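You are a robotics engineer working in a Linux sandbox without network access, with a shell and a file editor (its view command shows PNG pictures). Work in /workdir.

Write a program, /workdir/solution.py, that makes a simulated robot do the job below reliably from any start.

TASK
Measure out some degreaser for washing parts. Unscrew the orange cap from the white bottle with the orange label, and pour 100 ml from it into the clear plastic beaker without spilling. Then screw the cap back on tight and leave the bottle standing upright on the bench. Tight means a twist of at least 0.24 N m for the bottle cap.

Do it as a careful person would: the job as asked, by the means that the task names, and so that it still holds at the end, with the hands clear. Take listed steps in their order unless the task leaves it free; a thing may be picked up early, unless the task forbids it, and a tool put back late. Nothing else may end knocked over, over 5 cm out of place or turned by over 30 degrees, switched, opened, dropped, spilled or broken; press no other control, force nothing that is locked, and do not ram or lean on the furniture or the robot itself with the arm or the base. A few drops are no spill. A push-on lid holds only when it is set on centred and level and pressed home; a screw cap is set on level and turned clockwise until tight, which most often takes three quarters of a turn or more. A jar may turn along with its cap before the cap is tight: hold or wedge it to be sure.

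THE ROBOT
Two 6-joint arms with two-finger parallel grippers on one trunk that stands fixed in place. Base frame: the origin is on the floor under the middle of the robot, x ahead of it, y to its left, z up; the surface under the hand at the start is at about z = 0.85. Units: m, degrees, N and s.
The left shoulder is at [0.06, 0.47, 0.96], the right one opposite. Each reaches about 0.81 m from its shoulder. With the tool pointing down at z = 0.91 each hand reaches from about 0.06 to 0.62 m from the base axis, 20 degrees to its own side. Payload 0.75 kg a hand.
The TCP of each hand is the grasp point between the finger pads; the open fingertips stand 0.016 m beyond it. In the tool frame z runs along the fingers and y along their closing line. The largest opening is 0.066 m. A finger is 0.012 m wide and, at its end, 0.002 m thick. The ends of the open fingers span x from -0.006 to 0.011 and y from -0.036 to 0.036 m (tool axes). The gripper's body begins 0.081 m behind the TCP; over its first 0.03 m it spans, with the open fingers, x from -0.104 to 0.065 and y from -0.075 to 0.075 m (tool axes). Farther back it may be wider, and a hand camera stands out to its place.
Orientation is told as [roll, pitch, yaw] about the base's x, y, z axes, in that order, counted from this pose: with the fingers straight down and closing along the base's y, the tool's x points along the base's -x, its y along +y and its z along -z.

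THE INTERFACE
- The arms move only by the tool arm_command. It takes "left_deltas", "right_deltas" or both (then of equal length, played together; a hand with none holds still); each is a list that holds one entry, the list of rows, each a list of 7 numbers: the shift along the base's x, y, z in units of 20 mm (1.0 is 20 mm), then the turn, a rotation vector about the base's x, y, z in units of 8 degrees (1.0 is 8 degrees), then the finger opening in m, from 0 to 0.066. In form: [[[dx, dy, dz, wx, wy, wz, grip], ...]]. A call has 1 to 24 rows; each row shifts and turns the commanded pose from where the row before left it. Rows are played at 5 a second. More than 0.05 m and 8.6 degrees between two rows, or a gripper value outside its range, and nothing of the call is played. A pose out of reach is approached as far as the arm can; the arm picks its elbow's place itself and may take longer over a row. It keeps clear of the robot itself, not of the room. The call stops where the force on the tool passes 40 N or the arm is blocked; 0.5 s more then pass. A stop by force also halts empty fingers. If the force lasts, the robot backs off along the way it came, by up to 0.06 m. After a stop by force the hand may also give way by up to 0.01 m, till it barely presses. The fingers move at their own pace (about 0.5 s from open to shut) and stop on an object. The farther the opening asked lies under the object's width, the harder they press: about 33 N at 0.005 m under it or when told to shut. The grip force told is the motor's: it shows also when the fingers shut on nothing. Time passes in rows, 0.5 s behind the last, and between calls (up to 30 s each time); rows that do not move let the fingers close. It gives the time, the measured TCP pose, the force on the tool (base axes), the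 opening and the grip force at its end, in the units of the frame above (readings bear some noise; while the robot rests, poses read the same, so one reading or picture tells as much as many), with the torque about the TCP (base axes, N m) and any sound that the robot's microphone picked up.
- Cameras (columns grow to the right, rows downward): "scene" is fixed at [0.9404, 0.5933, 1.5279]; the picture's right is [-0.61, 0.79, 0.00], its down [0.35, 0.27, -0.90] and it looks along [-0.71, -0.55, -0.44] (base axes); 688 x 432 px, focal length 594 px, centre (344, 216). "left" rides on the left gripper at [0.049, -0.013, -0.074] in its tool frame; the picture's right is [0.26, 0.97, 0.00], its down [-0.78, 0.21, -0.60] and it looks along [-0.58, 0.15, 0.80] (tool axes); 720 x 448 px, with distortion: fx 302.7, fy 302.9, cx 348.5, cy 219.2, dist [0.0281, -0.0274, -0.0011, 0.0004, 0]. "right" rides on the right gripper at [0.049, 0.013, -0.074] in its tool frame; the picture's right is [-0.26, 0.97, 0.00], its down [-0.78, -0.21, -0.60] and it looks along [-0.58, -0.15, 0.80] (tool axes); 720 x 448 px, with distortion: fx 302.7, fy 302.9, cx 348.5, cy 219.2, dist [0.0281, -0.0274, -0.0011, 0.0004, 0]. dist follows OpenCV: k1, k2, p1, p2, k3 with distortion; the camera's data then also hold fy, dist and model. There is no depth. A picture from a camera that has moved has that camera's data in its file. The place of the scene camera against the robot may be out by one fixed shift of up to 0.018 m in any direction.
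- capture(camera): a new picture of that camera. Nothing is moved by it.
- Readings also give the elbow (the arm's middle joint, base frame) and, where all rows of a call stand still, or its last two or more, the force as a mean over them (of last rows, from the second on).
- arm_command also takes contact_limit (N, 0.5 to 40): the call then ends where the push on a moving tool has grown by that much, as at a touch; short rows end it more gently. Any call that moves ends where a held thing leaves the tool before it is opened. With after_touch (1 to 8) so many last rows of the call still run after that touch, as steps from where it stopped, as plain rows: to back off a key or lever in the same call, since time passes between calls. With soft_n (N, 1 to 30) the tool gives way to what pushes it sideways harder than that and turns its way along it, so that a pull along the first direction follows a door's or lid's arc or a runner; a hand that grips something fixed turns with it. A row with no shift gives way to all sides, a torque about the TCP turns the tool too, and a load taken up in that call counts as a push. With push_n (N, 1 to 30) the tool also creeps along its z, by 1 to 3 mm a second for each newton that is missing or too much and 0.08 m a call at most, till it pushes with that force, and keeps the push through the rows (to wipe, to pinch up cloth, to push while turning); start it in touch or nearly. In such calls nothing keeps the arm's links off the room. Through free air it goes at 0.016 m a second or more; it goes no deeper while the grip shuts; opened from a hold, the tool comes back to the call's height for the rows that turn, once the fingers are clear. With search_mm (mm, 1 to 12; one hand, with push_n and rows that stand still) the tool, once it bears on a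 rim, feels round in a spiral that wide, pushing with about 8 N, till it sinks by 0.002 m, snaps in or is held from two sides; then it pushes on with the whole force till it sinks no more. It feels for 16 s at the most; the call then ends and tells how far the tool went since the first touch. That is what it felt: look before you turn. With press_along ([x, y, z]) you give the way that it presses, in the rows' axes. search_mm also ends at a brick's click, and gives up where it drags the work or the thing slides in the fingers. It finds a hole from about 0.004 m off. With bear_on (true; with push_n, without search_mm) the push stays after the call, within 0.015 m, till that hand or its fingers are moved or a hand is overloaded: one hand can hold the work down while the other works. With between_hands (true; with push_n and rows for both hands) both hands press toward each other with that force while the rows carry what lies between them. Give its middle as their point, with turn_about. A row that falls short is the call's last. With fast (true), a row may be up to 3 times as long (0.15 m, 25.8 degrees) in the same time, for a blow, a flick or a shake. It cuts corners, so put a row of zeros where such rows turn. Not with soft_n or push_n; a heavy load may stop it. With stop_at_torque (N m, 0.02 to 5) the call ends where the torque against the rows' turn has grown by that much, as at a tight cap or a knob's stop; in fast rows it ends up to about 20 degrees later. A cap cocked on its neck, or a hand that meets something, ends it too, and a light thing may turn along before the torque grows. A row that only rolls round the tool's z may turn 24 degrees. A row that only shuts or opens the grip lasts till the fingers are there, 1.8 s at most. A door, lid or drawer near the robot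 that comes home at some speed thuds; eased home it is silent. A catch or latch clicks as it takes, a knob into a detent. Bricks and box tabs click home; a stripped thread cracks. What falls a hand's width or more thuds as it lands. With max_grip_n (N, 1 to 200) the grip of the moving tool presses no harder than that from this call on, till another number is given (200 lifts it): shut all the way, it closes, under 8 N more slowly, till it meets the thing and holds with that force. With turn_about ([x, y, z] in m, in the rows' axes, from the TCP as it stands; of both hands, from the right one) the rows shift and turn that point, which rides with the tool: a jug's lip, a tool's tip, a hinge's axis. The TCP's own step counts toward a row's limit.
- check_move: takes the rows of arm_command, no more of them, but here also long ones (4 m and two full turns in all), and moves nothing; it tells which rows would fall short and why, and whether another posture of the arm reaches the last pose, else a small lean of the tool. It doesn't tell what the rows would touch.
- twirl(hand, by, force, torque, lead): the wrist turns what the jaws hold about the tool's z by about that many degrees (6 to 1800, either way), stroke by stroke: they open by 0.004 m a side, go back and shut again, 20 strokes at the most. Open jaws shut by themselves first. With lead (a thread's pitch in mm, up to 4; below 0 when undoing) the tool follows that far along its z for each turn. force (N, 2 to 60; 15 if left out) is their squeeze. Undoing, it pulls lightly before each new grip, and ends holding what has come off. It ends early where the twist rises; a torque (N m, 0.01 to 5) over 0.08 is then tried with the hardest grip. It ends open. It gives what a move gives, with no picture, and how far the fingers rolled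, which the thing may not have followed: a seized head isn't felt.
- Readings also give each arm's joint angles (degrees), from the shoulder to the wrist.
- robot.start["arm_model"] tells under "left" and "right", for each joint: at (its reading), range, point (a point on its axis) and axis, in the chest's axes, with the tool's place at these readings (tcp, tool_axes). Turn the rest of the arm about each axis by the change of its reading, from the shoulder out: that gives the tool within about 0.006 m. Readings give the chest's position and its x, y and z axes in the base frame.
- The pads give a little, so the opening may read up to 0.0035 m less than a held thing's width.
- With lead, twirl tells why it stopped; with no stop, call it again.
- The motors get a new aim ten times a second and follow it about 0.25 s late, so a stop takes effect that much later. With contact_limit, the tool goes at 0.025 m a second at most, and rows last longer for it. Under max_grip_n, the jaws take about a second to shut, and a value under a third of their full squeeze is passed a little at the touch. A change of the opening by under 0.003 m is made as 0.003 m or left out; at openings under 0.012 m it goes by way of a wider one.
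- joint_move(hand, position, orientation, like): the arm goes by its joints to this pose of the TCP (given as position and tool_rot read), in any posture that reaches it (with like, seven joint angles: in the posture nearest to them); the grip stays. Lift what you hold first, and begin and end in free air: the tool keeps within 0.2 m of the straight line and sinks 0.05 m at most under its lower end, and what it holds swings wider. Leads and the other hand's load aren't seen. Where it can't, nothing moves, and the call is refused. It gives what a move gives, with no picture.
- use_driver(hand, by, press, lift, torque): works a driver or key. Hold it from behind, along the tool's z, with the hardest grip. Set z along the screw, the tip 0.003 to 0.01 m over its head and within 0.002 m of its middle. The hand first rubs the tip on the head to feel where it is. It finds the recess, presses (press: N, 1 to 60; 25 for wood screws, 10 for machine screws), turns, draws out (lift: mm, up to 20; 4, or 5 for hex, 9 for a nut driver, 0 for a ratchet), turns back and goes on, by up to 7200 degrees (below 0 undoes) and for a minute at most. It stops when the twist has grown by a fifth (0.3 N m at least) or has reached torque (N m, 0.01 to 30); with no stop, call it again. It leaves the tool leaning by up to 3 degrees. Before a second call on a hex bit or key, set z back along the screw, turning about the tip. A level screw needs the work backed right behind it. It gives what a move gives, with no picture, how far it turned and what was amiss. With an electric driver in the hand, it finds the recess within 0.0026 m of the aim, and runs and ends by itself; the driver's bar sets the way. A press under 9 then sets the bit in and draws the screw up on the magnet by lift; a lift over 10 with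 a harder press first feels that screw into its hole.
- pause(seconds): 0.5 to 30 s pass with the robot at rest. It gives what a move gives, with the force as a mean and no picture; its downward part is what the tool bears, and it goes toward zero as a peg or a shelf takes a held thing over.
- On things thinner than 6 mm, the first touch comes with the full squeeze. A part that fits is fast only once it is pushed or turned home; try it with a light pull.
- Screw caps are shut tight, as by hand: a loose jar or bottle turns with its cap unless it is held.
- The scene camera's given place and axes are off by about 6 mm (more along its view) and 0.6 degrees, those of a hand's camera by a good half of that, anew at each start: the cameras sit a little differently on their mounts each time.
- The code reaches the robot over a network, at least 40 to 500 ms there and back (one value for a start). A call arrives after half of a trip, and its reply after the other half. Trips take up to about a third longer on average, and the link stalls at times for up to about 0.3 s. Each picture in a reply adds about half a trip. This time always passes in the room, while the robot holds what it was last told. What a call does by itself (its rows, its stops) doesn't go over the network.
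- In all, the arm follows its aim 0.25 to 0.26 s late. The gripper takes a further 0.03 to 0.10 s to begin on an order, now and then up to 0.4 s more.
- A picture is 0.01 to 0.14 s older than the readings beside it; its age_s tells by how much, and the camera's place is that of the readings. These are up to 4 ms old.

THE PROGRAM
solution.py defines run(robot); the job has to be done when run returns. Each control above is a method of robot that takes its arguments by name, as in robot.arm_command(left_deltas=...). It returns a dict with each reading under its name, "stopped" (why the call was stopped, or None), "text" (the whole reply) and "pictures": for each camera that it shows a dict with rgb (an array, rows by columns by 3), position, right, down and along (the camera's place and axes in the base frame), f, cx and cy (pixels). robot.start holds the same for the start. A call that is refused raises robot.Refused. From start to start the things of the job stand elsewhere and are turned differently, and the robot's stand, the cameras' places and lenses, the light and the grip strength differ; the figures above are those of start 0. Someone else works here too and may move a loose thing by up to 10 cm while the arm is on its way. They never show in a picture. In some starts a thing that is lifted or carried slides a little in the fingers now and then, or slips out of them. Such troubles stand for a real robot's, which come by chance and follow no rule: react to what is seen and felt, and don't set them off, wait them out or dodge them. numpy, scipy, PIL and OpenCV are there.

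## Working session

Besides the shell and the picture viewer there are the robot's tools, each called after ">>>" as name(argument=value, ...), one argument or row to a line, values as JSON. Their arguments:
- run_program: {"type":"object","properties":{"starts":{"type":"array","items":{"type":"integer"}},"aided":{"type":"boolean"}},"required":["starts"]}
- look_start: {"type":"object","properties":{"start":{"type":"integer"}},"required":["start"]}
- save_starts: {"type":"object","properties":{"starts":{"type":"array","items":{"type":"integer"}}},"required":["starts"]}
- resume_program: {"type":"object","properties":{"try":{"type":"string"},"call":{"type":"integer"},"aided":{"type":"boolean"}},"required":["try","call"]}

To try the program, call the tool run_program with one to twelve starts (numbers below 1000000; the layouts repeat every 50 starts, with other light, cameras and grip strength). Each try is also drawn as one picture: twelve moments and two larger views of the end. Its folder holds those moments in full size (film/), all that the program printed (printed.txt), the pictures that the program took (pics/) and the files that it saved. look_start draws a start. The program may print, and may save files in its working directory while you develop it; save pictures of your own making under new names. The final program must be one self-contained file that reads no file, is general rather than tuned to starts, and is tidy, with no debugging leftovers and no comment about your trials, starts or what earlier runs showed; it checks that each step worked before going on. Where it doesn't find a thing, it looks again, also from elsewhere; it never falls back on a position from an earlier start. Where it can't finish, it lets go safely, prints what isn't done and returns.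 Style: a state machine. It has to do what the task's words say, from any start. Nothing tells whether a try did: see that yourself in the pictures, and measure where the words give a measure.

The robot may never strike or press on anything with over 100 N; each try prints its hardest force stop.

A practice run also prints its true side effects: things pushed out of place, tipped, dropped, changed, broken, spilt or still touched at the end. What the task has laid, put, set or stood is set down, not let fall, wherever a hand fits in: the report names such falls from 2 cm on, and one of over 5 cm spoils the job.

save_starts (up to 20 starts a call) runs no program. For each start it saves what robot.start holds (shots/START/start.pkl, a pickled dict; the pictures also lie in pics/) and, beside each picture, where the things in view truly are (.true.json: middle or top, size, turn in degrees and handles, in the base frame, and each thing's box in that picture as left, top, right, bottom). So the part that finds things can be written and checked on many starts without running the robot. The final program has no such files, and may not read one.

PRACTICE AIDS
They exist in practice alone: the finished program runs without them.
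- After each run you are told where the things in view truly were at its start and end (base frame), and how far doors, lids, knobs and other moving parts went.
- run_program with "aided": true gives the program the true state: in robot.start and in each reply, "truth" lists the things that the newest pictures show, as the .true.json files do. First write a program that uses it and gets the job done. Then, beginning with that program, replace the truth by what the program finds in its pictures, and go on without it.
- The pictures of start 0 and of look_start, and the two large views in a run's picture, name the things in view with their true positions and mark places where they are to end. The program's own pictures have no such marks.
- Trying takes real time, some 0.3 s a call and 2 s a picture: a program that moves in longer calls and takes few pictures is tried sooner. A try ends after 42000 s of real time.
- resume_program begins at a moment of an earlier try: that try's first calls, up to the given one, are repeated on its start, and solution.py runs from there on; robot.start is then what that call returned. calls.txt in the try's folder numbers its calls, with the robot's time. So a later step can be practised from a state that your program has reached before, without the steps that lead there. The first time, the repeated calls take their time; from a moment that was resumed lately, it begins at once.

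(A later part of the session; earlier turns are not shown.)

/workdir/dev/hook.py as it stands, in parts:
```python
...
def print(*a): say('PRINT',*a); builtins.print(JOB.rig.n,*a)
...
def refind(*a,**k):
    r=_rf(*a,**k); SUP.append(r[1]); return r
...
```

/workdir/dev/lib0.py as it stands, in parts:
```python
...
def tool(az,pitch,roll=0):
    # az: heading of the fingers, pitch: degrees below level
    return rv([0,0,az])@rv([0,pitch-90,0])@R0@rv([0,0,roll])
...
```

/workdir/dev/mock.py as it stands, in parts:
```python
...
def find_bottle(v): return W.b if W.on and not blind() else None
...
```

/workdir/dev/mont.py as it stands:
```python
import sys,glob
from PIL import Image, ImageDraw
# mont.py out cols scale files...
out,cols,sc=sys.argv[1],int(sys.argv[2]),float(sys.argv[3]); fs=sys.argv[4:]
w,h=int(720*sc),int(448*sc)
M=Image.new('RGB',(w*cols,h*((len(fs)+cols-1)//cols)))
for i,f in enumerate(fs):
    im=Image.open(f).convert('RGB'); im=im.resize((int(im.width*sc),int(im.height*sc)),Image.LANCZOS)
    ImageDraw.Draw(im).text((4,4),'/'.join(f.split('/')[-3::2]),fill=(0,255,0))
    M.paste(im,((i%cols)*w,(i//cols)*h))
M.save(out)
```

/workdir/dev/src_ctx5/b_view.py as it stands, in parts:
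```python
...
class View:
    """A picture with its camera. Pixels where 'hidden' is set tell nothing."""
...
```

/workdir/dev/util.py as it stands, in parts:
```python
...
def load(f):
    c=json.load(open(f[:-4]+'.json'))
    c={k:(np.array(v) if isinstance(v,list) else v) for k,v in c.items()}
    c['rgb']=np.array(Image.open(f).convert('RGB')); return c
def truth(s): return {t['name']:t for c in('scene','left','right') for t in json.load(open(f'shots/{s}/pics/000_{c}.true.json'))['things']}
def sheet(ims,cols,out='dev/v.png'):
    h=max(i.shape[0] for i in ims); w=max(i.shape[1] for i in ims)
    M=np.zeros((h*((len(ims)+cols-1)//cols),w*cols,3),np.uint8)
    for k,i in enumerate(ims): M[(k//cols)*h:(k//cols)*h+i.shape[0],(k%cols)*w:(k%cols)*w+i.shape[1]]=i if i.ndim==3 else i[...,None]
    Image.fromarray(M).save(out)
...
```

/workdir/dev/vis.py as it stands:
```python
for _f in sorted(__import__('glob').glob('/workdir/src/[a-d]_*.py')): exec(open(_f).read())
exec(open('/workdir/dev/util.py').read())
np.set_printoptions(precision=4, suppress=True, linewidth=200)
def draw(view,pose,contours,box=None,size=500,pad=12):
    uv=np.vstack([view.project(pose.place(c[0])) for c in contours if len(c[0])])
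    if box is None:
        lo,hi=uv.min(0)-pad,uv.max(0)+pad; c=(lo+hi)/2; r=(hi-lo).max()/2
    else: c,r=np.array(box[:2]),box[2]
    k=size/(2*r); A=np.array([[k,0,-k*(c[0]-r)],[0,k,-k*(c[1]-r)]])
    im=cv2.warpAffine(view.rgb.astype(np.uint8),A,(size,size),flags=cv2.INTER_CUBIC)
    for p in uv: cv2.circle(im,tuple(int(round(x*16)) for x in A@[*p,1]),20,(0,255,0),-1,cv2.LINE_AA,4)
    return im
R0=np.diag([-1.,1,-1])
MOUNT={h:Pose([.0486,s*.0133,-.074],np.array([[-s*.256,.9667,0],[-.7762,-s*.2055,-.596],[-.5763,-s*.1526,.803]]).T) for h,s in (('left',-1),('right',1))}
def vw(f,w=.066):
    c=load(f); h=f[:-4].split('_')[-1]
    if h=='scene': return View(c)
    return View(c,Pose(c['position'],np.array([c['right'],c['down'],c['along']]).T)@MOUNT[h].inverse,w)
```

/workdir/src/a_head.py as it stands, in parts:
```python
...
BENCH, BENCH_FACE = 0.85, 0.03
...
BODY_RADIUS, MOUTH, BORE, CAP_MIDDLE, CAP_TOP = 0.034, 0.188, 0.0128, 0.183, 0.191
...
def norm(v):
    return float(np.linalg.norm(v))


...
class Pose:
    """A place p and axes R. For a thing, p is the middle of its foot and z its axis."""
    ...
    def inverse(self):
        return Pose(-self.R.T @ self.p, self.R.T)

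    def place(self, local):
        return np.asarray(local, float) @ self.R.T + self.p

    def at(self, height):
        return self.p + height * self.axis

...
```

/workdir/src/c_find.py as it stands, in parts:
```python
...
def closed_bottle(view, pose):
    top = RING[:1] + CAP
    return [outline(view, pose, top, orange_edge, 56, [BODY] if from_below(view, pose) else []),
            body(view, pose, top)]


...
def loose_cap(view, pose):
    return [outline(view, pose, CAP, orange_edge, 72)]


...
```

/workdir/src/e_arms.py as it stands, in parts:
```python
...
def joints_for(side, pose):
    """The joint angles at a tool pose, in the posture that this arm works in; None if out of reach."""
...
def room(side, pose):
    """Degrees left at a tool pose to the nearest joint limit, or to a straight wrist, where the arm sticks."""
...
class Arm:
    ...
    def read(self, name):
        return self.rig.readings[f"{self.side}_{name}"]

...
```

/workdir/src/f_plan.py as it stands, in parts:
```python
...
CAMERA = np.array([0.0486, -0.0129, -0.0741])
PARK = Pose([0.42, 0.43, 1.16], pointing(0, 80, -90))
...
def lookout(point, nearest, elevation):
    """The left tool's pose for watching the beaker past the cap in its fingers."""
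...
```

```bash
cd /workdir; grep -n '!!\|PRINT\|^==\|~~\|sight_cap\|note_stand\|hook\|sight_mouth' runs/042_start2/log.txt | cut -c1-260 | head -90
```

```text
2:== 0 t=0.0 survey
4:== 2 t=1.9 approach
8:== 13 t=21.3 straddle
13:== 24 t=36.6 grasp
14:[30 t=46.9] note_standing held=90.0 b=[0.3996 0.0669 0.855 ] right p=[0.3971 0.0656 0.945 ] aim-p=[0. 1. 6.] w=0.063 q=[69.3, 42.1, 0.0, 90.7, 48.9, -56.8, -33.7] tle=[0.408, 0.056, 0.944]/0/-25 cap=[0.408, 0.056, 1.033]/0/-25 ker=[0.473, -0.075, 0.895]/0/-
15:== 30 t=46.9 bring
20:[43 t=65.6] note_standing held=88.5 b=[0.3679 0.1518 0.855 ] right p=[0.3659 0.1483 0.9435] aim-p=[1. 2. 5.] w=0.063 q=[66.7, 46.6, 0.0, 82.2, 15.8, -42.5, -12.2] tle=[0.379, 0.14, 0.945]/2/0 cap=[0.378, 0.138, 1.034]/2/0 ker=[0.473, -0.075, 0.895]/0/-170
21:== 43 t=65.6 bring
23:== 44 t=65.6 centre
24:[47 t=70.9] sight_cap in tool [-12.7816  -7.6125  71.2158] [-0.171  -0.0173] cam=0.56 sup=[0.97 0.89] left p=[0.3698 0.1636 1.1098] aim-p=[-0. -1.  6.] w=0.066 q=[44.6, 11.6, 0.0, 65.7, 0.2, 95.7, -0.3]
25:== 48 t=73.5 unscrew
26:[51 t=77.5] sight_cap in tool [-0.0414 -2.4453 38.5272] [ 0.0122 -0.0057] cam=0.58 sup=[1.   0.83] left p=[0.3804 0.1409 1.0803] aim-p=[-0. -0.  7.] w=0.066 q=[46.2, 24.4, 0.0, 51.9, -1.0, 106.6, -164.6]
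27:[57 t=84.4] sight_cap in tool [ 1.6268  0.5332 19.358 ] [-0.0123 -0.0001] cam=0.60 sup=[1.   0.79] left p=[0.3811 0.145  1.061 ] aim-p=[-3.  2. 21.] w=0.066 q=[45.5, 23.7, 0.0, 56.8, -0.3, 103.4, -165.2]
28:[65 t=93.7] sight_cap in tool [ 0.1642 -0.3508  7.0825] [0.0134 0.0022] cam=0.60 sup=[0.96 0.8 ] left p=[0.3816 0.144  1.0487] aim-p=[-0. -2.  3.] w=0.066 q=[45.6, 22.2, 0.0, 61.5, -0.5, 98.8, -164.6]
29:[73 t=102.8] sight_cap in tool [0.5906 0.2058 0.6376] [-0.0078  0.002 ] cam=0.60 sup=[0.98 0.84] left p=[0.3816 0.145  1.0423] aim-p=[ 0. -0.  6.] w=0.066 q=[45.4, 22.8, 0.0, 61.8, -0.2, 99.0, -164.8]
31:[80 t=116.1] sight_mouth cap [ 0.386  -0.165   0.7519] [-0.0078  0.002 ] mouth in cap [  0.1911   0.3801 161.03  ] [-0.0011 -0.0022] tle=[0.38, 0.141, 0.944]/1/0 cap=[0.381, 0.139, 1.061]/2/-31 ker=[0.473, -0.075, 0.895]/0/-170
33:== 81 t=118.4 carry
38:== 92 t=137.4 take_aim
42:== 110 t=163.9 pour
67:== 154 t=210.2 top_up
71:== 164 t=231.3 put_back
72:== 173 t=248.9 bring
78:[185 t=270.1] note_standing held=95.6 b=[0.3682 0.1549 0.855 ] right p=[0.3653 0.1506 0.9506] aim-p=[-1.  2.  1.] w=0.0597 q=[67.1, 46.3, 0.0, 81.5, 17.3, -42.3, -13.7] tle=[0.37, 0.132, 0.946]/8/2 cap=[0.426, 0.429, 1.14]/10/-65 ker=[0.473, -0.075, 0.895]/
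79:== 185 t=270.1 bring
81:== 186 t=270.1 offer
82:[190 t=276.8] sight_mouth cap [-0.8347 -0.2497  4.3639] [-0.0078  0.002 ] mouth in cap [ -0.4667 -25.2117 120.3338] [ 0.1479 -0.1755] tle=[0.37, 0.132, 0.946]/7/2 cap=[0.369, 0.151, 1.1]/10/-34 ker=[0.473, -0.075, 0.895]/0/-170
83:[193 t=281.1] sight_mouth cap [-0.9539 -0.1152  3.8187] [-0.0078  0.002 ] mouth in cap [  0.6349   2.766  147.2002] [ 0.0052 -0.0003] tle=[0.37, 0.132, 0.946]/7/2 cap=[0.359, 0.116, 1.076]/7/-34 ker=[0.473, -0.075, 0.895]/0/-170
84:== 193 t=281.1 seat
85:[199 t=287.9] sight_mouth cap [-0.6631  0.0382  3.7863] [-0.0078  0.002 ] mouth in cap [  1.6484  -1.2074 159.7336] [ 0.0419 -0.0289] tle=[0.37, 0.133, 0.946]/7/2 cap=[0.362, 0.121, 1.065]/7/-33 ker=[0.473, -0.075, 0.895]/0/-170
86:[210 t=306.6] hook gap=0.5 left p=[0.3637 0.1267 1.0486] aim-p=[-6. -3.  2.] w=0.032 q=[51.2, 25.7, 0.0, 56.4, -6.5, 104.4, 170.7]
87:== 212 t=308.0 retake
88:[216 t=313.6] sight_cap in tool [-1.3096 -5.6754  1.596 ] [0.0108 0.0186] cam=0.72 sup=[0.71] left p=[0.3595 0.1237 1.0473] aim-p=[-1. -0.  3.] w=0.0657 q=[51.8, 25.6, 0.0, 56.7, -6.4, 104.3, 165.4]
89:[224 t=323.3] sight_cap in tool [-1.1267 -0.4142  0.7208] [-0.0064  0.0012] cam=0.72 sup=[0.7] left p=[0.3644 0.1263 1.0472] aim-p=[-1.  2. 13.] w=0.0657 q=[51.6, 26.3, 0.0, 55.8, -7.5, 105.0, 164.6]
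90:[232 t=332.9] sight_cap in tool [ 3.6943 -1.323   0.3964] [ 0.0037 -0.0171] cam=0.72 sup=[0.57] left p=[0.3641 0.1276 1.0506] aim-p=[-2.  2. 18.] w=0.0657 q=[51.5, 25.6, 0.0, 56.2, -7.5, 104.7, 164.5]
92:PRINT retake: the left hand does not see the cap
93:== 240 t=342.4 take_stock
94:== 242 t=347.7 put_back
95:  [243] !! arm_command ['left hand out of reach, approached as far as the arm can: row 2 (row 2: joint 5 at its end (1 is at the shoulder); short by 0.01 m and 0.0 degrees)']
97:PRINT put_back: the left arm was stopped on its way
98:== 243 t=349.0 take_stock
99:== 244 t=350.4 put_back
100:  [245] !! arm_command ['left hand out of reach, approached as far as the arm can: row 1 (row 1: joint 5 at its end (1 is at the shoulder); short by 0.01 m and 0.0 degrees)']
102:PRINT put_back: the left arm was stopped on its way
103:== 245 t=351.5 take_stock
104:== 246 t=352.9 put_back
105:  [247] !! arm_command ['left hand out of reach, approached as far as the arm can: row 1 (row 1: joint 5 at its end (1 is at the shoulder); short by 0.009 m and 0.0 degrees)']
107:PRINT put_back: the left arm was stopped on its way
108:== 247 t=354.0 take_stock
109:== 248 t=355.5 put_back
110:  [249] !! arm_command ['left hand out of reach, approached as far as the arm can: row 1 (row 1: joint 5 at its end (1 is at the shoulder); short by 0.009 m and 0.0 degrees)']
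112:PRINT put_back: the left arm was stopped on its way
113:== 249 t=356.5 take_stock
114:== 250 t=358.0 put_back
115:  [251] !! arm_command ['left hand out of reach, approached as far as the arm can: row 1 (row 1: joint 5 at its end (1 is at the shoulder); short by 0.009 m and 0.0 degrees)']
117:PRINT put_back: the left arm was stopped on its way
118:== 251 t=359.0 take_stock
119:== 252 t=360.5 put_back
120:  [253] !! arm_command ['left hand out of reach, approached as far as the arm can: row 1 (row 1: joint 5 at its end (1 is at the shoulder); short by 0.009 m and 0.0 degrees)']
122:PRINT put_back: the left arm was stopped on its way
123:== 253 t=361.6 take_stock
124:== 254 t=363.1 put_back
125:  [255] !! arm_command ['left hand out of reach, approached as far as the arm can: row 1 (row 1: joint 5 at its end (1 is at the shoulder); short by 0.009 m and 0.0 degrees)']
127:PRINT put_back: the left arm was stopped on its way
128:== 255 t=364.1 take_stock
129:== 256 t=365.6 put_back
130:  [257] !! arm_command ['left hand out of reach, approached as far as the arm can: row 1 (row 1: joint 5 at its end (1 is at the shoulder); short by 0.016 m and 0.0 degrees)']
132:PRINT put_back: the left arm was stopped on its way
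133:== 257 t=366.6 take_stock
134:== 258 t=368.1 put_back
135:  [259] !! arm_command ['left hand out of reach, approached as far as the arm can: row 1 (row 1: joint 5 at its end (1 is at the shoulder); short by 0.011 m and 0.0 degrees)']
137:PRINT put_back: the left arm was stopped on its way
138:== 259 t=369.2 take_stock
139:== 260 t=370.6 put_back
140:  [261] !! arm_command ['left hand out of reach, approached as far as the arm can: row 1 (row 1: joint 5 at its end (1 is at the shoulder); short by 0.015 m and 0.0 degrees)']
142:PRINT put_back: the left arm was stopped on its way
143:== 261 t=371.7 take_stock
144:== 262 t=373.1 put_back
145:  [263] !! arm_command ['left hand out of reach, approached as far as the arm can: row 1 (row 1: joint 5 at its end (1 is at the shoulder); short by 0.011 m and 0.0 degrees)']
147:PRINT put_back: the left arm was stopped on its way
148:== 263 t=374.2 take_stock
149:== 264 t=375.6 give_up
150:PRINT Not done: the cap is not screwed back on tight; the bottle was not seen standing free
```

```bash
cd /workdir; sed -n 86,104p runs/042_start4/log.txt | cut -c1-400; echo; sed -n 92,99p runs/042_start1/log.txt | cut -c1-330; echo; sed -n 60,80p runs/042_start1/log.txt | cut -c1-200; ls runs/042_start2/pics | grep png | tail -14; cat runs/042_start4/calls.txt | sed -n 212,234p | cut -c1-200
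```

```text
== 189 t=231.7 offer
[193 t=237.3] sight_mouth cap [-0.5843  0.042   2.0549] [ 0.0025 -0.0002] mouth in cap [  6.5192  -5.9575 121.9489] [ 0.1492 -0.0724] tle=[0.351, 0.096, 0.944]/1/87 cap=[0.342, 0.111, 1.1]/9/59 ker=[0.319, -0.14, 0.895]/0/11
[196 t=240.5] sight_mouth cap [-0.6253  0.063   1.7053] [ 0.0025 -0.0002] mouth in cap [ -1.0579   0.3748 143.5091] [-0.0067 -0.0095] tle=[0.351, 0.096, 0.944]/1/87 cap=[0.351, 0.094, 1.08]/0/59 ker=[0.319, -0.14, 0.895]/0/11
== 196 t=240.5 seat
[201 t=245.1] sight_mouth cap [-0.6165 -0.075   1.4184] [ 0.0025 -0.0002] mouth in cap [  0.6759   0.3122 158.0068] [0.012  0.0051] tle=[0.351, 0.097, 0.944]/1/87 cap=[0.35, 0.095, 1.065]/1/59 ker=[0.319, -0.14, 0.895]/0/11
[211 t=259.9] hook gap=3.8 left p=[0.3526 0.1007 1.0465] aim-p=[-7. -0. 12.] w=0.0318 q=[51.8, 24.7, 0.0, 57.9, -0.5, 99.1, 166.0]
== 213 t=261.0 tighten
  [231] !! arm_command ['stops so far: 1, the hardest at 40 N', 'stopped in row 3 (left hand): the force on the tool passed its limit at 40 N (the readings are from after the stop); the commanded pose is now the measured one']
[232 t=289.1] pull_cap False left p=[0.3511 0.1018 1.0434] aim-p=[ 1. -0.  0.] w=0.0318 q=[52.1, 25.0, 0.0, 58.0, -1.0, 99.6, -171.2]
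[232 t=289.1] tighten turned=337 idle=0.03 [0.07 0.13 0.1  0.11 0.07 0.1  0.04 0.08 0.07 0.11 0.09 0.05] w=0.0318 tle=[0.349, 0.098, 0.944]/1/87 cap=[0.349, 0.097, 1.035]/1/82 ker=[0.319, -0.14, 0.895]/0/11
== 232 t=289.1 retake
[236 t=296.4] sight_cap in tool [-2.3149  1.0702 -5.421 ] [-0.0126  0.0243] cam=0.67 sup=[0.67 0.79] left p=[0.3528 0.1002 1.0358] aim-p=[-1.  2.  8.] w=0.0658 q=[51.7, 26.0, 0.0, 57.9, -0.1, 99.4, 164.7]
[240 t=300.9] sight_cap in tool [ 0.1585 -0.2984  2.7685] [ 0.0034 -0.006 ] cam=0.71 sup=[0.7  0.81] left p=[0.3507 0.1019 1.044 ] aim-p=[-1.  1.  9.] w=0.0658 q=[52.3, 24.5, 0.0, 58.8, -1.3, 98.9, 165.2]
[241 t=303.9] take_cap left p=[0.3506 0.1022 1.0443] aim-p=[-1.  1.  9.] w=0.032 q=[52.3, 24.4, 0.0, 58.9, -1.4, 98.9, 165.2] gf=32.3 tle=[0.349, 0.098, 0.944]/1/87 cap=[0.348, 0.097, 1.035]/1/83 ker=[0.319, -0.14, 0.895]/0/11
== 242 t=305.1 tighten
  [244] !! arm_command ['stops so far: 1, the hardest at 40 N', 'stopped in row 23 (left hand): the torque grew by the amount asked; the commanded pose is now the measured one']
[250 t=322.8] tighten turned=459 idle=0.03 [0.07 0.13 0.1  0.11 0.07 0.1  0.04 0.08 0.07 0.11 0.09 0.05 0.17 0.28 0.3  0.37 0.36 0.42] w=0.032 tle=[0.345, 0.1, 0.946]/1/87 cap=[0.344, 0.098, 1.035]/1/-39 ker=[0.319, -0.14, 0.895]/0/11
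== 250 t=322.8 let_go
[263 t=339.3] sight_cap in tool [-0.5506  2.3051 69.0507] [-0.0065  0.0063] cam=0.84 sup=[0.78 0.94] left p=[0.3467 0.1033 1.1094] aim-p=[ 1. -0. -5.] w=0.066 q=[52.3, 28.3, 0.0, 39.5, -0.9, 114.2, 41.8]

[246 t=380.8] sight_cap in tool [ 0.273  -1.5579 66.1528] [0.0211 0.0118] cam=0.67 sup=[0.97 1.  ] left p=[0.345  0.1527 1.1074] aim-p=[ 0. -0. -3.] w=0.066 q=[48.8, 13.7, 0.0, 62.8, -1.6, 101.8, -133.7]
PRINT Done: about 93 ml poured, cap tight, bottle standing
  [258] !! arm_command ['stops so far: 1, the hardest at 44 N', 'stopped in row 1 (right hand): the force on the tool passed its limit at 44 N (the readings are from after the stop); the commanded pose is now the measured one']
[259 t=402.7] dump grip right p=[ 0.3918 -0.1114  0.9441] aim-p=[0. 0. 0.] w=0.0572 q=[60.1, 20.8, 0.0, 91.0, -38.0, 62.0, 86.4] tle=[0.347, 0.155, 0.944]/0/-56 cap=[0.347, 0.155, 1.034]/0/-25 ker=[0.409, -0.035, 0.907]/24/107
  [267] !! arm_command ['right hand out of reach, approached as far as the arm can: row 9 (row 9: joint 6 at its end (1 is at the shoulder); short by 0.003 m and 8.0 degrees)', 'stops so far: 1, the hardest at 44 N']
[271 t=443.0] dumped right p=[ 0.3902 -0.1056  1.1097] aim-p=[ 0. -1. -1.] w=0.0658 q=[71.5, 17.1, 0.0, 95.7, -92.4, 82.0, 175.3] tle=[0.347, 0.155, 0.944]/0/-56 cap=[0.347, 0.155, 1.034]/0/-25 ker=[0.41, -0.048, 0.895]/0/103

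[148 t=204.8] gauge tilt 84.5/84.8 V=0.0 sup=[0.93 0.86 0.68] cap=[-0.1  0.   4.1] edge=0.0038 off=[ 0.  2. -2.] rim=[ 0.3964 -0.0666  0.9346] w=0.0632
[150 t=206.8] gauge tilt 85.6/86.0 V=0.0 sup=[0.93 0.93 0.74] cap=[-0.1  0.   4.1] edge=0.0037 off=[-0.  3. -3.] rim=[ 0.3969 -0.0674  0.9339] w=0.0632
[152 t=208.7] gauge tilt 86.7/87.8 V=35.6 sup=[0.97 0.85 0.75] cap=[-0.   0.   4.1] edge=0.0094 off=[-1.  2. -6.] rim=[ 0.3974 -0.0682  0.9332] w=0.0632
[154 t=210.6] gauge tilt 86.7/88.1 V=54.7 sup=[0.96 0.97 0.76] cap=[-0.   0.   4.1] edge=0.0153 off=[ 1.  0. -3.] rim=[ 0.3973 -0.0678  0.9332] w=0.0632
[156 t=212.7] gauge tilt 86.7/88.1 V=65.5 sup=[0.96 0.97 0.78] cap=[-0.   0.   4.1] edge=0.0137 off=[ 1. -0. -3.] rim=[ 0.3973 -0.0679  0.9332] w=0.0632
== 157 t=214.9 top_up
[159 t=217.8] gauge tilt 81.7/83.1 V=69.0 sup=[0.91 0.79 0.79] cap=[-0.1 -0.   4.1] edge=0.0200 off=[ 1. -4.  1.] rim=[ 0.397  -0.0664  0.9344] w=0.0632
[163 t=228.4] gauge tilt 82.0/83.6 V=79.4 sup=[0.92 0.81 0.89] cap=[0.2 0.  4.1] edge=0.0194 off=[ 2. -4.  2.] rim=[ 0.3972 -0.0666  0.9342] w=0.0632
[167 t=238.9] gauge tilt 82.3/83.9 V=83.2 sup=[0.92 0.69 0.84] cap=[ 0.2 -0.   4.1] edge=0.0193 off=[ 1. -4.  3.] rim=[ 0.3969 -0.0665  0.9341] w=0.0632
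[171 t=249.2] gauge tilt 82.6/83.8 V=89.8 sup=[0.93 0.73 0.89] cap=[0.2 0.  4. ] edge=0.0170 off=[ 2. -5.  3.] rim=[ 0.3964 -0.0659  0.9342] w=0.0632
[175 t=259.7] gauge tilt 82.9/83.7 V=91.1 sup=[0.92 0.83 0.85] cap=[0.2 0.  4. ] edge=0.0182 off=[-1. -2.  6.] rim=[ 0.3967 -0.066   0.9346] w=0.0632
[179 t=270.1] gauge tilt 83.2/84.3 V=93.2 sup=[0.93 0.86 0.87] cap=[0.1 0.1 4.1] edge=0.0200 off=[-0.  1.  1.] rim=[ 0.3964 -0.0661  0.9343] w=0.0632
== 179 t=270.1 put_back
== 188 t=287.3 bring
[189 t=287.3] look_round [ 0.3874 -0.076   0.942 ] to_room=[ 0.0305 -0.0399  0.    ] bench=0.8530 edge=0.231 gap=0.108 tle=[0.398, -0.108, 1.068]/4/-107 cap=[0.427, 0.427, 1.138]/7/-113 ker=[0.409, -0
[189 t=287.3] haul right p=[ 0.3981 -0.0795  1.066 ] aim-p=[ 0.  1. 11.] w=0.063 q=[69.3, 16.6, 0.0, 106.3, 75.1, -67.4, -55.4]
[191 t=295.0] haul right p=[0.3344 0.174  1.05  ] aim-p=[ 2. -1. 25.] w=0.063 q=[70.3, 36.4, 0.0, 76.0, 29.0, -24.9, -30.7]
[193 t=299.0] haul right p=[0.3339 0.1727 0.9721] aim-p=[-0.  1. 11.] w=0.063 q=[70.4, 44.0, 0.0, 79.2, 21.6, -35.6, -22.4]
   land from right p=[0.3339 0.1727 0.9721] aim-p=[-0.  1. 11.] w=0.063 q to right p=[0.3332 0.1714 0.9274] aim-p=[0. 2. 2.] w=0.063 q=[7
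[202 t=310.1] note_standing held=77.9 b=[0.3392 0.17   0.8495] right p=[0.3332 0.1714 0.9274] aim-p=[0. 2. 2.] w=0.063 q=[70.5, 49.5, 0.0, 79.2, 19.0, -41.7, -19.0] tle=[0.347, 0.154, 0.944]/1/-55 cap
== 202 t=310.1 bring
181_left.png
185_left.png
189_left.png
194_left.png
205_scene.png
218_scene.png
222_left.png
225_left.png
232_left.png
246_left.png
250_left.png
259_left.png
267_left.png
276_left.png
212 261.0 s pause
213 261.1 s capture
214 262.5 s arm_command
215 265.5 s arm_command
216 270.9 s arm_command
217 276.3 s arm_command
218 277.1 s arm_command
219 277.9 s arm_command
220 278.7 s arm_command
221 279.5 s arm_command
222 280.3 s arm_command
223 281.1 s arm_command
224 281.9 s arm_command
225 282.7 s arm_command
226 283.5 s arm_command
227 284.3 s arm_command
228 285.1 s arm_command
229 286.0 s arm_command
230 287.2 s arm_command
231 288.3 s arm_command
232 289.1 s arm_command
233 291.3 s arm_command
234 295.3 s arm_command
```

```bash
cd /workdir; grep -n '!!\|PRINT\|^==\|~~\|SETBACK\|haul\|look_round' runs/042_start9/log.txt | cut -c1-420 | head -40
```

```text
2:== 0 t=0.0 survey
4:== 2 t=2.0 approach
6:[9 t=13.5] look_round [ 0.5359 -0.2227  0.9511] to_room=[0.0039 0.0195 0.    ] bench=0.8621 edge=0.333 gap=0.088 tle=[0.425, 0.138, 0.944]/0/-125 cap=[0.425, 0.138, 1.033]/0/-125 ker=[0.539, -0.21, 0.895]/0/43
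8:== 13 t=20.2 straddle
9:[14 t=20.2] look_round [ 0.5371 -0.2158  0.9512] to_room=[0.0027 0.0125 0.    ] bench=0.8622 edge=0.330 gap=0.088 tle=[0.425, 0.138, 0.944]/0/-125 cap=[0.425, 0.138, 1.033]/0/-125 ker=[0.539, -0.21, 0.895]/0/43
13:== 24 t=34.1 grasp
15:== 27 t=41.5 bring
16:[28 t=41.5] look_round [ 0.5361 -0.2136  0.9544] to_room=[0.0045 0.0075 0.    ] bench=0.8654 edge=0.335 gap=0.088 tle=[0.425, 0.138, 0.944]/0/-125 cap=[0.425, 0.137, 1.034]/0/-125 ker=[0.539, -0.21, 0.895]/0/43
18:[34 t=51.0] haul right p=[0.4015 0.1491 0.9678] aim-p=[-2. -1. 50.] w=0.0627 q=[64.3, 45.8, 0.0, 76.5, 20.3, -34.5, -17.0]
21:== 46 t=65.0 bring
22:[47 t=65.0] look_round [ 0.5362 -0.2119  0.9571] to_room=[0.005  0.0034 0.    ] bench=0.8681 edge=0.337 gap=0.064 tle=[0.403, 0.148, 0.944]/0/-123 cap=[0.403, 0.147, 1.034]/0/-123 ker=[0.539, -0.21, 0.895]/0/43
23:== 47 t=65.0 centre
25:== 51 t=73.0 unscrew
34:== 91 t=122.6 carry
35:[93 t=124.4] look_round [ 0.5362 -0.212   0.9571] to_room=[0.005  0.0034 0.    ] bench=0.8681 edge=0.337 gap=0.064 tle=[0.403, 0.15, 0.944]/0/-123 cap=[0.427, 0.43, 1.14]/9/174 ker=[0.539, -0.21, 0.895]/0/43
37:[101 t=136.8] haul right p=[0.3923 0.1348 1.0945] aim-p=[ -3. -11.  49.] w=0.0627 q=[64.6, 31.0, 0.0, 75.2, 41.3, -18.1, -40.0]
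38:[105 t=145.7] haul right p=[ 0.5323 -0.2273  1.1033] aim-p=[-2.  0. 11.] w=0.0627 q=[43.9, 11.0, 0.0, 107.3, 67.6, -55.6, -53.5]
39:== 105 t=145.7 take_aim
40:  !! refused joint_move was refused: it found no way there; nothing moved
41:  !! refused joint_move was refused: it found no way there; nothing moved
42:  !! refused joint_move was refused: it found no way there; nothing moved
43:  [108] !! arm_command ['left hand out of reach, approached as far as the arm can: row 4 (row 4: joint 5 at its end (1 is at the shoulder); short by 0.013 m and 0.0 degrees)']
44:[108 t=152.4] SETBACK the left arm was stopped on its way left p=[0.3958 0.187  1.202 ] aim-p=[0. 0. 0.] w=0.0323 q=[43.2, 28.8, 0.0, 18.2, -8.2, 126.2, 127.7] right p=[ 0.5319 -0.2266  1.1006] aim-p=[-2. -0. 14.] w=0.0627 q=[43.9, 11.0, 0.0, 107.6, 67.3, -55.4, -53.3] tle=[0.537, -0.222, 1.102]/1/179 cap=[0.397, 0.185, 1.192]/11/174 ker=[0.539, -0.21, 0.895]/0/43
45:PRINT take_aim: the left arm was stopped on its way
46:== 108 t=152.4 take_stock
47:== 108 t=152.4 put_back
48:  [109] !! arm_command ['left hand out of reach, approached as far as the arm can: row 1 (row 1: joint 5 at its end (1 is at the shoulder); short by 0.01 m and 0.0 degrees)']
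49:[109 t=153.3] SETBACK the left arm was stopped on its way left p=[0.3992 0.188  1.1955] aim-p=[0. 0. 0.] w=0.0323 q=[42.8, 29.0, 0.0, 19.3, -8.3, 125.9, 127.4] right p=[ 0.5321 -0.2265  1.1003] aim-p=[-2. -0. 14.] w=0.0627 q=[43.9, 11.0, 0.0, 107.7, 67.3, -55.4, -53.3] tle=[0.537, -0.222, 1.102]/1/179 cap=[0.4, 0.186, 1.186]/11/174 ker=[0.539, -0.21, 0.895]/0/43
50:PRINT put_back: the left arm was stopped on its way
51:== 109 t=153.3 take_stock
52:== 109 t=153.3 put_back
53:  [110] !! arm_command ['left hand out of reach, approached as far as the arm can: row 1 (row 1: joint 5 at its end (1 is at the shoulder); short by 0.01 m and 0.0 degrees)']
54:[110 t=154.3] SETBACK the left arm was stopped on its way left p=[0.4002 0.1944 1.1989] aim-p=[0. 0. 0.] w=0.0323 q=[42.1, 27.5, 0.0, 21.4, -8.2, 125.1, 126.7] right p=[ 0.5321 -0.2264  1.1001] aim-p=[-2. -0. 14.] w=0.0627 q=[43.9, 11.0, 0.0, 107.7, 67.3, -55.4, -53.3] tle=[0.537, -0.222, 1.102]/1/179 cap=[0.401, 0.192, 1.189]/11/174 ker=[0.539, -0.21, 0.895]/0/43
55:PRINT put_back: the left arm was stopped on its way
56:== 110 t=154.3 take_stock
57:== 110 t=154.3 put_back
58:  [111] !! arm_command ['left hand out of reach, approached as far as the arm can: row 1 (row 1: joint 5 at its end (1 is at the shoulder); short by 0.01 m and 0.0 degrees)']
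59:[111 t=155.3] SETBACK the left arm was stopped on its way left p=[0.3982 0.2021 1.2075] aim-p=[0. 0. 0.] w=0.0323 q=[41.4, 27.3, 0.0, 19.5, -8.1, 126.6, 125.9] right p=[ 0.5321 -0.2264  1.0999] aim-p=[-2. -0. 14.] w=0.0627 q=[43.9, 11.0, 0.0, 107.7, 67.3, -55.4, -53.3] tle=[0.537, -0.222, 1.102]/1/179 cap=[0.399, 0.2, 1.198]/11/174 ker=[0.539, -0.21, 0.895]/0/43
60:PRINT put_back: the left arm was stopped on its way
61:== 111 t=155.3 take_stock
```

```bash
cd /workdir; cat > /tmp/t.py <<'E'
import glob
for f in sorted(glob.glob('src/*.py')): exec(open(f).read())
np.set_printoptions(precision=3,suppress=True,linewidth=200)
exec(open('dev/util.py').read())
for s in range(30):
    t=truth(s); b=np.array(t['wash beaker']['centre']); 
    p=Pose([b[0],b[1],BENCH])
    out=[]
    for h,n,e in((.075,.37,36),(.075,.35,30),(.075,.35,42),(.035,.27,33)):
        g=lookout(p.at(h),n,e); eye=g.place(CAMERA)
        out.append(f"{norm(eye-p.at(h)):.2f}/{room('left',g):.0f}")
    g=lookout(p.at(.075),.37,36)
    print(s,b[:2],out,g.p,joints_for('left',g))
print(joints_for('left',PARK))
E
python /tmp/t.py; python dev/mont.py dev/v.png 3 0.7 $(ls runs/042_start2/pics/*left.png | tail -6)
```

```text
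0 [ 0.512 -0.183] ['0.37/49', '0.35/38', '0.36/31', '0.27/37'] [ 0.347 -0.005  1.085] [ 64.436  16.441   0.     71.247 -18.242  58.815 -72.712]
1 [ 0.409 -0.107] ['0.37/42', '0.35/34', '0.35/58', '0.27/28'] [0.29  0.105 1.085] [ 60.121  -9.257   0.    103.631  -6.639  48.37  -92.596]
2 [ 0.473 -0.075] ['0.37/48', '0.35/34', '0.35/59', '0.27/28'] [0.3   0.096 1.085] [ 64.978  -4.848   0.     98.889 -21.524  53.86  -66.719]
3 [ 0.523 -0.265] ['0.41/33', '0.35/37', '0.35/-90', '0.31/28'] [ 0.388 -0.026  1.108] [ 57.956  24.287   0.     54.645  -4.77   63.629 -95.79 ]
4 [ 0.319 -0.14 ] ['0.37/43', '0.35/30', '0.35/53', '0.27/20'] [0.272 0.098 1.085] [  56.441   -9.663    0.     104.052   11.053   49.218 -121.659]
5 [0.361 0.015] ['0.37/46', '0.35/36', '0.35/54', '0.27/18'] [0.271 0.241 1.085] [  39.608  -31.593    0.     122.379   15.016   54.163 -128.505]
6 [ 0.361 -0.236] ['0.37/46', '0.35/30', '0.35/41', '0.27/35'] [ 0.273 -0.01   1.085] [ 67.901   8.419   0.     82.56   -6.089  51.712 -93.473]
7 [ 0.541 -0.056] ['0.37/48', '0.35/34', '0.35/54', '0.27/30'] [0.353 0.098 1.085] [ 58.729   0.48    0.     92.697 -20.71   54.319 -68.21 ]
8 [ 0.399 -0.227] ['0.37/51', '0.35/36', '0.35/33', '0.27/36'] [ 0.263 -0.026  1.085] [ 73.599  12.471   0.     76.977 -18.844  57.277 -71.594]
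9 [ 0.539 -0.21 ] ['0.37/36', '0.35/41', '0.47/25', '0.27/28'] [ 0.372 -0.033  1.085] [ 63.252  25.106   0.     57.877 -17.016  63.085 -75.116]
10 [ 0.487 -0.203] ['0.37/48', '0.35/38', '0.37/31', '0.27/36'] [ 0.329 -0.019  1.085] [ 66.674  17.053   0.     70.341 -18.151  59.076 -72.884]
11 [ 0.463 -0.146] ['0.37/49', '0.35/35', '0.35/47', '0.27/32'] [0.302 0.036 1.085] [ 67.303   4.857   0.     87.241 -20.029  55.097 -69.443]
12 [ 0.457 -0.153] ['0.37/49', '0.35/35', '0.35/46', '0.27/32'] [0.299 0.031 1.085] [ 67.919   5.356   0.     86.598 -19.951  55.208 -69.584]
13 [ 0.447 -0.133] ['0.37/48', '0.35/34', '0.35/53', '0.27/30'] [0.288 0.051 1.085] [ 68.365   1.175   0.     91.853 -20.603  54.419 -68.405]
14 [ 0.499 -0.142] ['0.37/50', '0.35/35', '0.35/41', '0.27/34'] [0.331 0.033 1.085] [ 64.401   8.13    0.     82.947 -19.517  55.907 -70.368]
15 [ 0.537 -0.127] ['0.37/51', '0.35/36', '0.35/37', '0.27/35'] [0.36  0.039 1.085] [ 61.163  10.285   0.     80.022 -19.182  56.546 -70.977]
16 [ 0.334 -0.157] ['0.37/43', '0.35/30', '0.35/54', '0.27/21'] [0.284 0.081 1.085] [  56.528   -5.701    0.      99.833   10.483   49.341 -120.708]
17 [ 0.408 -0.119] ['0.37/48', '0.35/34', '0.35/59', '0.27/28'] [0.256 0.07  1.085] [ 71.546  -4.791   0.     98.824 -21.515  53.862 -66.735]
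18 [ 0.367 -0.28 ] ['0.37/48', '0.35/33', '0.40/29', '0.27/33'] [ 0.282 -0.052  1.085] [ 68.635  17.297   0.     69.978  -5.736  55.386 -94.065]
19 [ 0.347 -0.159] ['0.37/43', '0.35/30', '0.35/54', '0.27/22'] [0.293 0.078 1.085] [  55.815   -4.388    0.      98.373   10.3     49.448 -120.404]
20 [ 0.424 -0.251] ['0.37/45', '0.35/39', '0.39/29', '0.27/34'] [ 0.285 -0.052  1.085] [ 72.07   19.39    0.     66.827 -17.809  60.13  -73.537]
21 [ 0.501 -0.259] ['0.37/32', '0.35/43', '0.35/-90', '0.29/30'] [ 0.382 -0.047  1.085] [ 59.648  27.316   0.     54.282  -5.341  61.03  -94.799]
22 [ 0.496 -0.203] ['0.37/47', '0.35/38', '0.38/30', '0.27/35'] [ 0.336 -0.02   1.085] [ 66.033  18.109   0.     68.765 -17.996  59.541 -73.179]
23 [ 0.435 -0.185] ['0.37/50', '0.35/35', '0.35/41', '0.27/34'] [0.285 0.006 1.085] [ 70.222   8.438   0.     82.535 -19.469  55.993 -70.455]
24 [ 0.341 -0.096] ['0.37/44', '0.35/30', '0.35/52', '0.27/19'] [0.28  0.139 1.085] [  51.88   -15.335    0.     109.603   11.92    49.567 -123.125]
25 [ 0.457 -0.162] ['0.37/50', '0.35/35', '0.35/44', '0.27/33'] [0.3   0.023 1.085] [ 68.091   6.811   0.     84.699 -19.723  55.557 -69.995]
26 [ 0.577 -0.163] ['0.37/41', '0.35/39', '0.41/27', '0.27/32'] [0.398 0.001 1.085] [ 59.434  21.591   0.     63.44  -17.495  61.205 -74.149]
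27 [ 0.452 -0.043] ['0.37/48', '0.35/35', '0.35/58', '0.27/27'] [0.278 0.127 1.085] [ 66.3   -11.807   0.    106.217 -22.553  54.098 -64.774]
28 [ 0.419 -0.214] ['0.37/51', '0.35/36', '0.35/34', '0.27/36'] [ 0.277 -0.017  1.085] [ 71.902  11.949   0.     77.711 -18.925  57.095 -71.447]
29 [ 0.441 -0.032] ['0.37/48', '0.35/35', '0.35/57', '0.27/26'] [0.268 0.139 1.085] [ 67.23  -14.617   0.    108.932 -22.961  54.472 -63.979]
[ 7.011 -3.257  0.    74.981 -1.227 98.347 96.727]
```

View /workdir/dev/v.png

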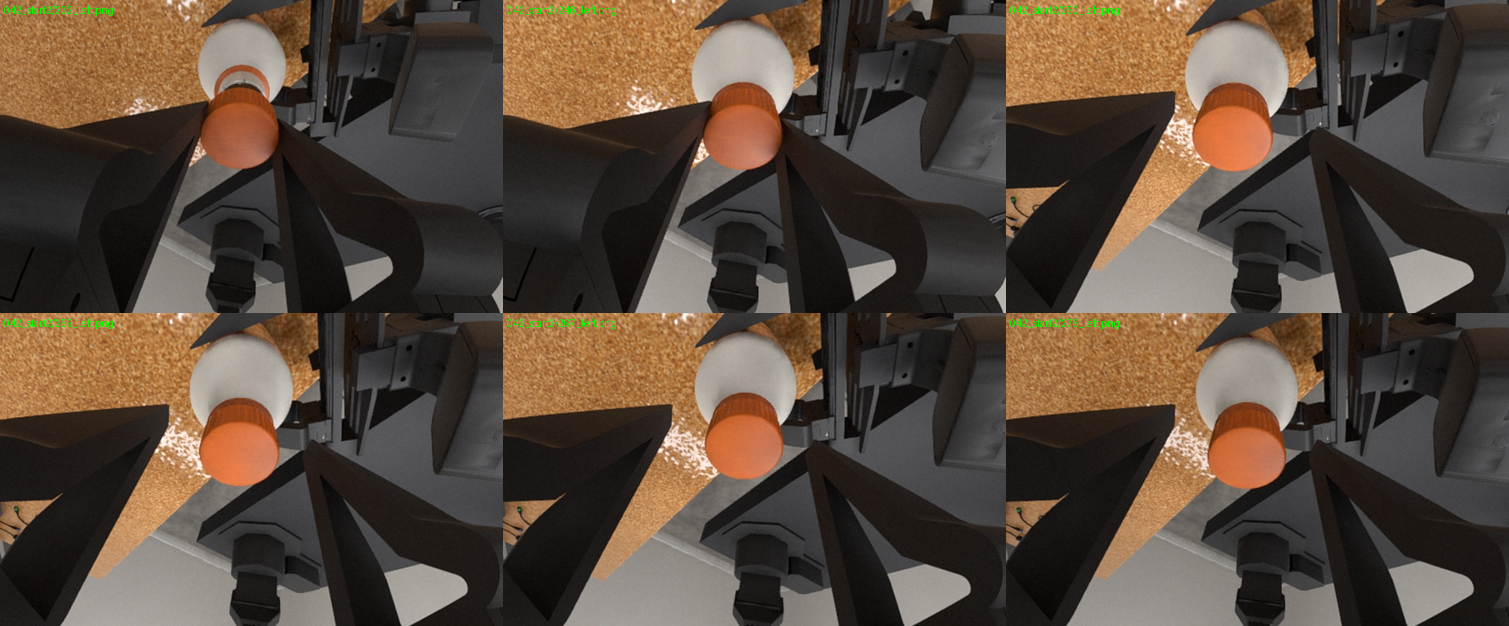

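```bash
cd /workdir; sed -n 86,93p runs/042_start2/log.txt | cut -c1-520; cat > /tmp/t.py <<'E'
exec(open('dev/vis.py').read())
from collections import Counter
S=eval(open('runs/042_start2/state_212.txt').read()); 
ce=S['left']['camera_error']; print(ce,S['left']['camera_known'])
g=S['job']['mouth']; cap=S['job']['cap']; print('cap',cap.at(CAP_MIDDLE),cap.axis)
S2=eval(open('runs/042_start2/state_240.txt').read()); ce=S2['left']['camera_error']; print(ce)
ims=[]
for n in (250,259,267,276):
    f=f'runs/042_start2/pics/{n}_left.png'
    v=vw(f); c=load(f); c['position']=c['position']+v.tool.R@ce; v=View(c,v.tool,.0657)
    p,s=refind(v,g,closed_bottle,CAP_MIDDLE,.015); print(n,'closed',v.tool.inverse.place(p.at(CAP_TOP))*1000,v.tool.R.T@p.axis,s, find_bottle(v))
    ims.append(draw(v,p,closed_bottle(v,p),size=380))
    q,s=refind(v,g,loose_cap,CAP_MIDDLE,.01,1.); print(n,'loose',v.tool.inverse.place(q.at(CAP_TOP))*1000,s)
    ims.append(draw(v,q,loose_cap(v,q),size=380))
sheet(ims,4)
E
python /tmp/t.py
```

```text
[210 t=306.6] hook gap=0.5 left p=[0.3637 0.1267 1.0486] aim-p=[-6. -3.  2.] w=0.032 q=[51.2, 25.7, 0.0, 56.4, -6.5, 104.4, 170.7]
== 212 t=308.0 retake
[216 t=313.6] sight_cap in tool [-1.3096 -5.6754  1.596 ] [0.0108 0.0186] cam=0.72 sup=[0.71] left p=[0.3595 0.1237 1.0473] aim-p=[-1. -0.  3.] w=0.0657 q=[51.8, 25.6, 0.0, 56.7, -6.4, 104.3, 165.4]
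[224 t=323.3] sight_cap in tool [-1.1267 -0.4142  0.7208] [-0.0064  0.0012] cam=0.72 sup=[0.7] left p=[0.3644 0.1263 1.0472] aim-p=[-1.  2. 13.] w=0.0657 q=[51.6, 26.3, 0.0, 55.8, -7.5, 105.0, 164.6]
[232 t=332.9] sight_cap in tool [ 3.6943 -1.323   0.3964] [ 0.0037 -0.0171] cam=0.72 sup=[0.57] left p=[0.3641 0.1276 1.0506] aim-p=[-2.  2. 18.] w=0.0657 q=[51.5, 25.6, 0.0, 56.2, -7.5, 104.7, 164.5]
[240 t=342.4] SETBACK the left hand does not see the cap left p=[0.367  0.125  1.0477] aim-p=[-1.  1. 14.] w=0.0657 q=[51.1, 27.4, 0.0, 53.8, -6.7, 106.2, 164.3] right p=[0.3646 0.1526 0.9502] aim-p=[-0.  0.  1.] w=0.0594 q=[67.1, 46.7, 0.0, 81.1, 16.7, -42.3, -13.4] tle=[0.369, 0.133, 0.946]/8/3 cap=[0.363, 0.123, 1.038]/8/-34 ker=[0.473, -0.075, 0.895]/0/-170
PRINT retake: the left hand does not see the cap
== 240 t=342.4 take_stock
[-0.001   0.0016  0.0031] 0.6040418587758073
cap [ 0.0029 -0.0018  0.0071] [ 0.0227 -0.15   -0.9884]
[-0.0006  0.0014  0.0023]
250 closed [-0.9873 -6.0971  4.5842] [-0.0309  0.0237 -0.9992] [0.5905036039517394, 0.784243080242772] None
250 loose [-1.0466 -6.0046  1.8922] [0.7118397197789617]
259 closed [-0.5228 -0.7952  4.1072] [-0.0445  0.0066 -0.999 ] [0.5876812056771347, 0.7695033950386224] None
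259 loose [-0.7517 -0.7115  1.4892] [0.6955952768007087]
267 closed [ 1.0734 -0.3834  7.3773] [-0.0355  0.0043 -0.9994] [0.5942518551434789, 0.7754202889644097] None
267 loose [ 0.9182 -0.3125  4.8955] [0.7062070568920009]
276 closed [-2.6347  0.4317  4.6754] [-0.0495  0.0211 -0.9985] [0.5586646359879524, 0.7503562812451963] None
276 loose [-2.7823  0.6219  1.9726] [0.693454646712376]
```

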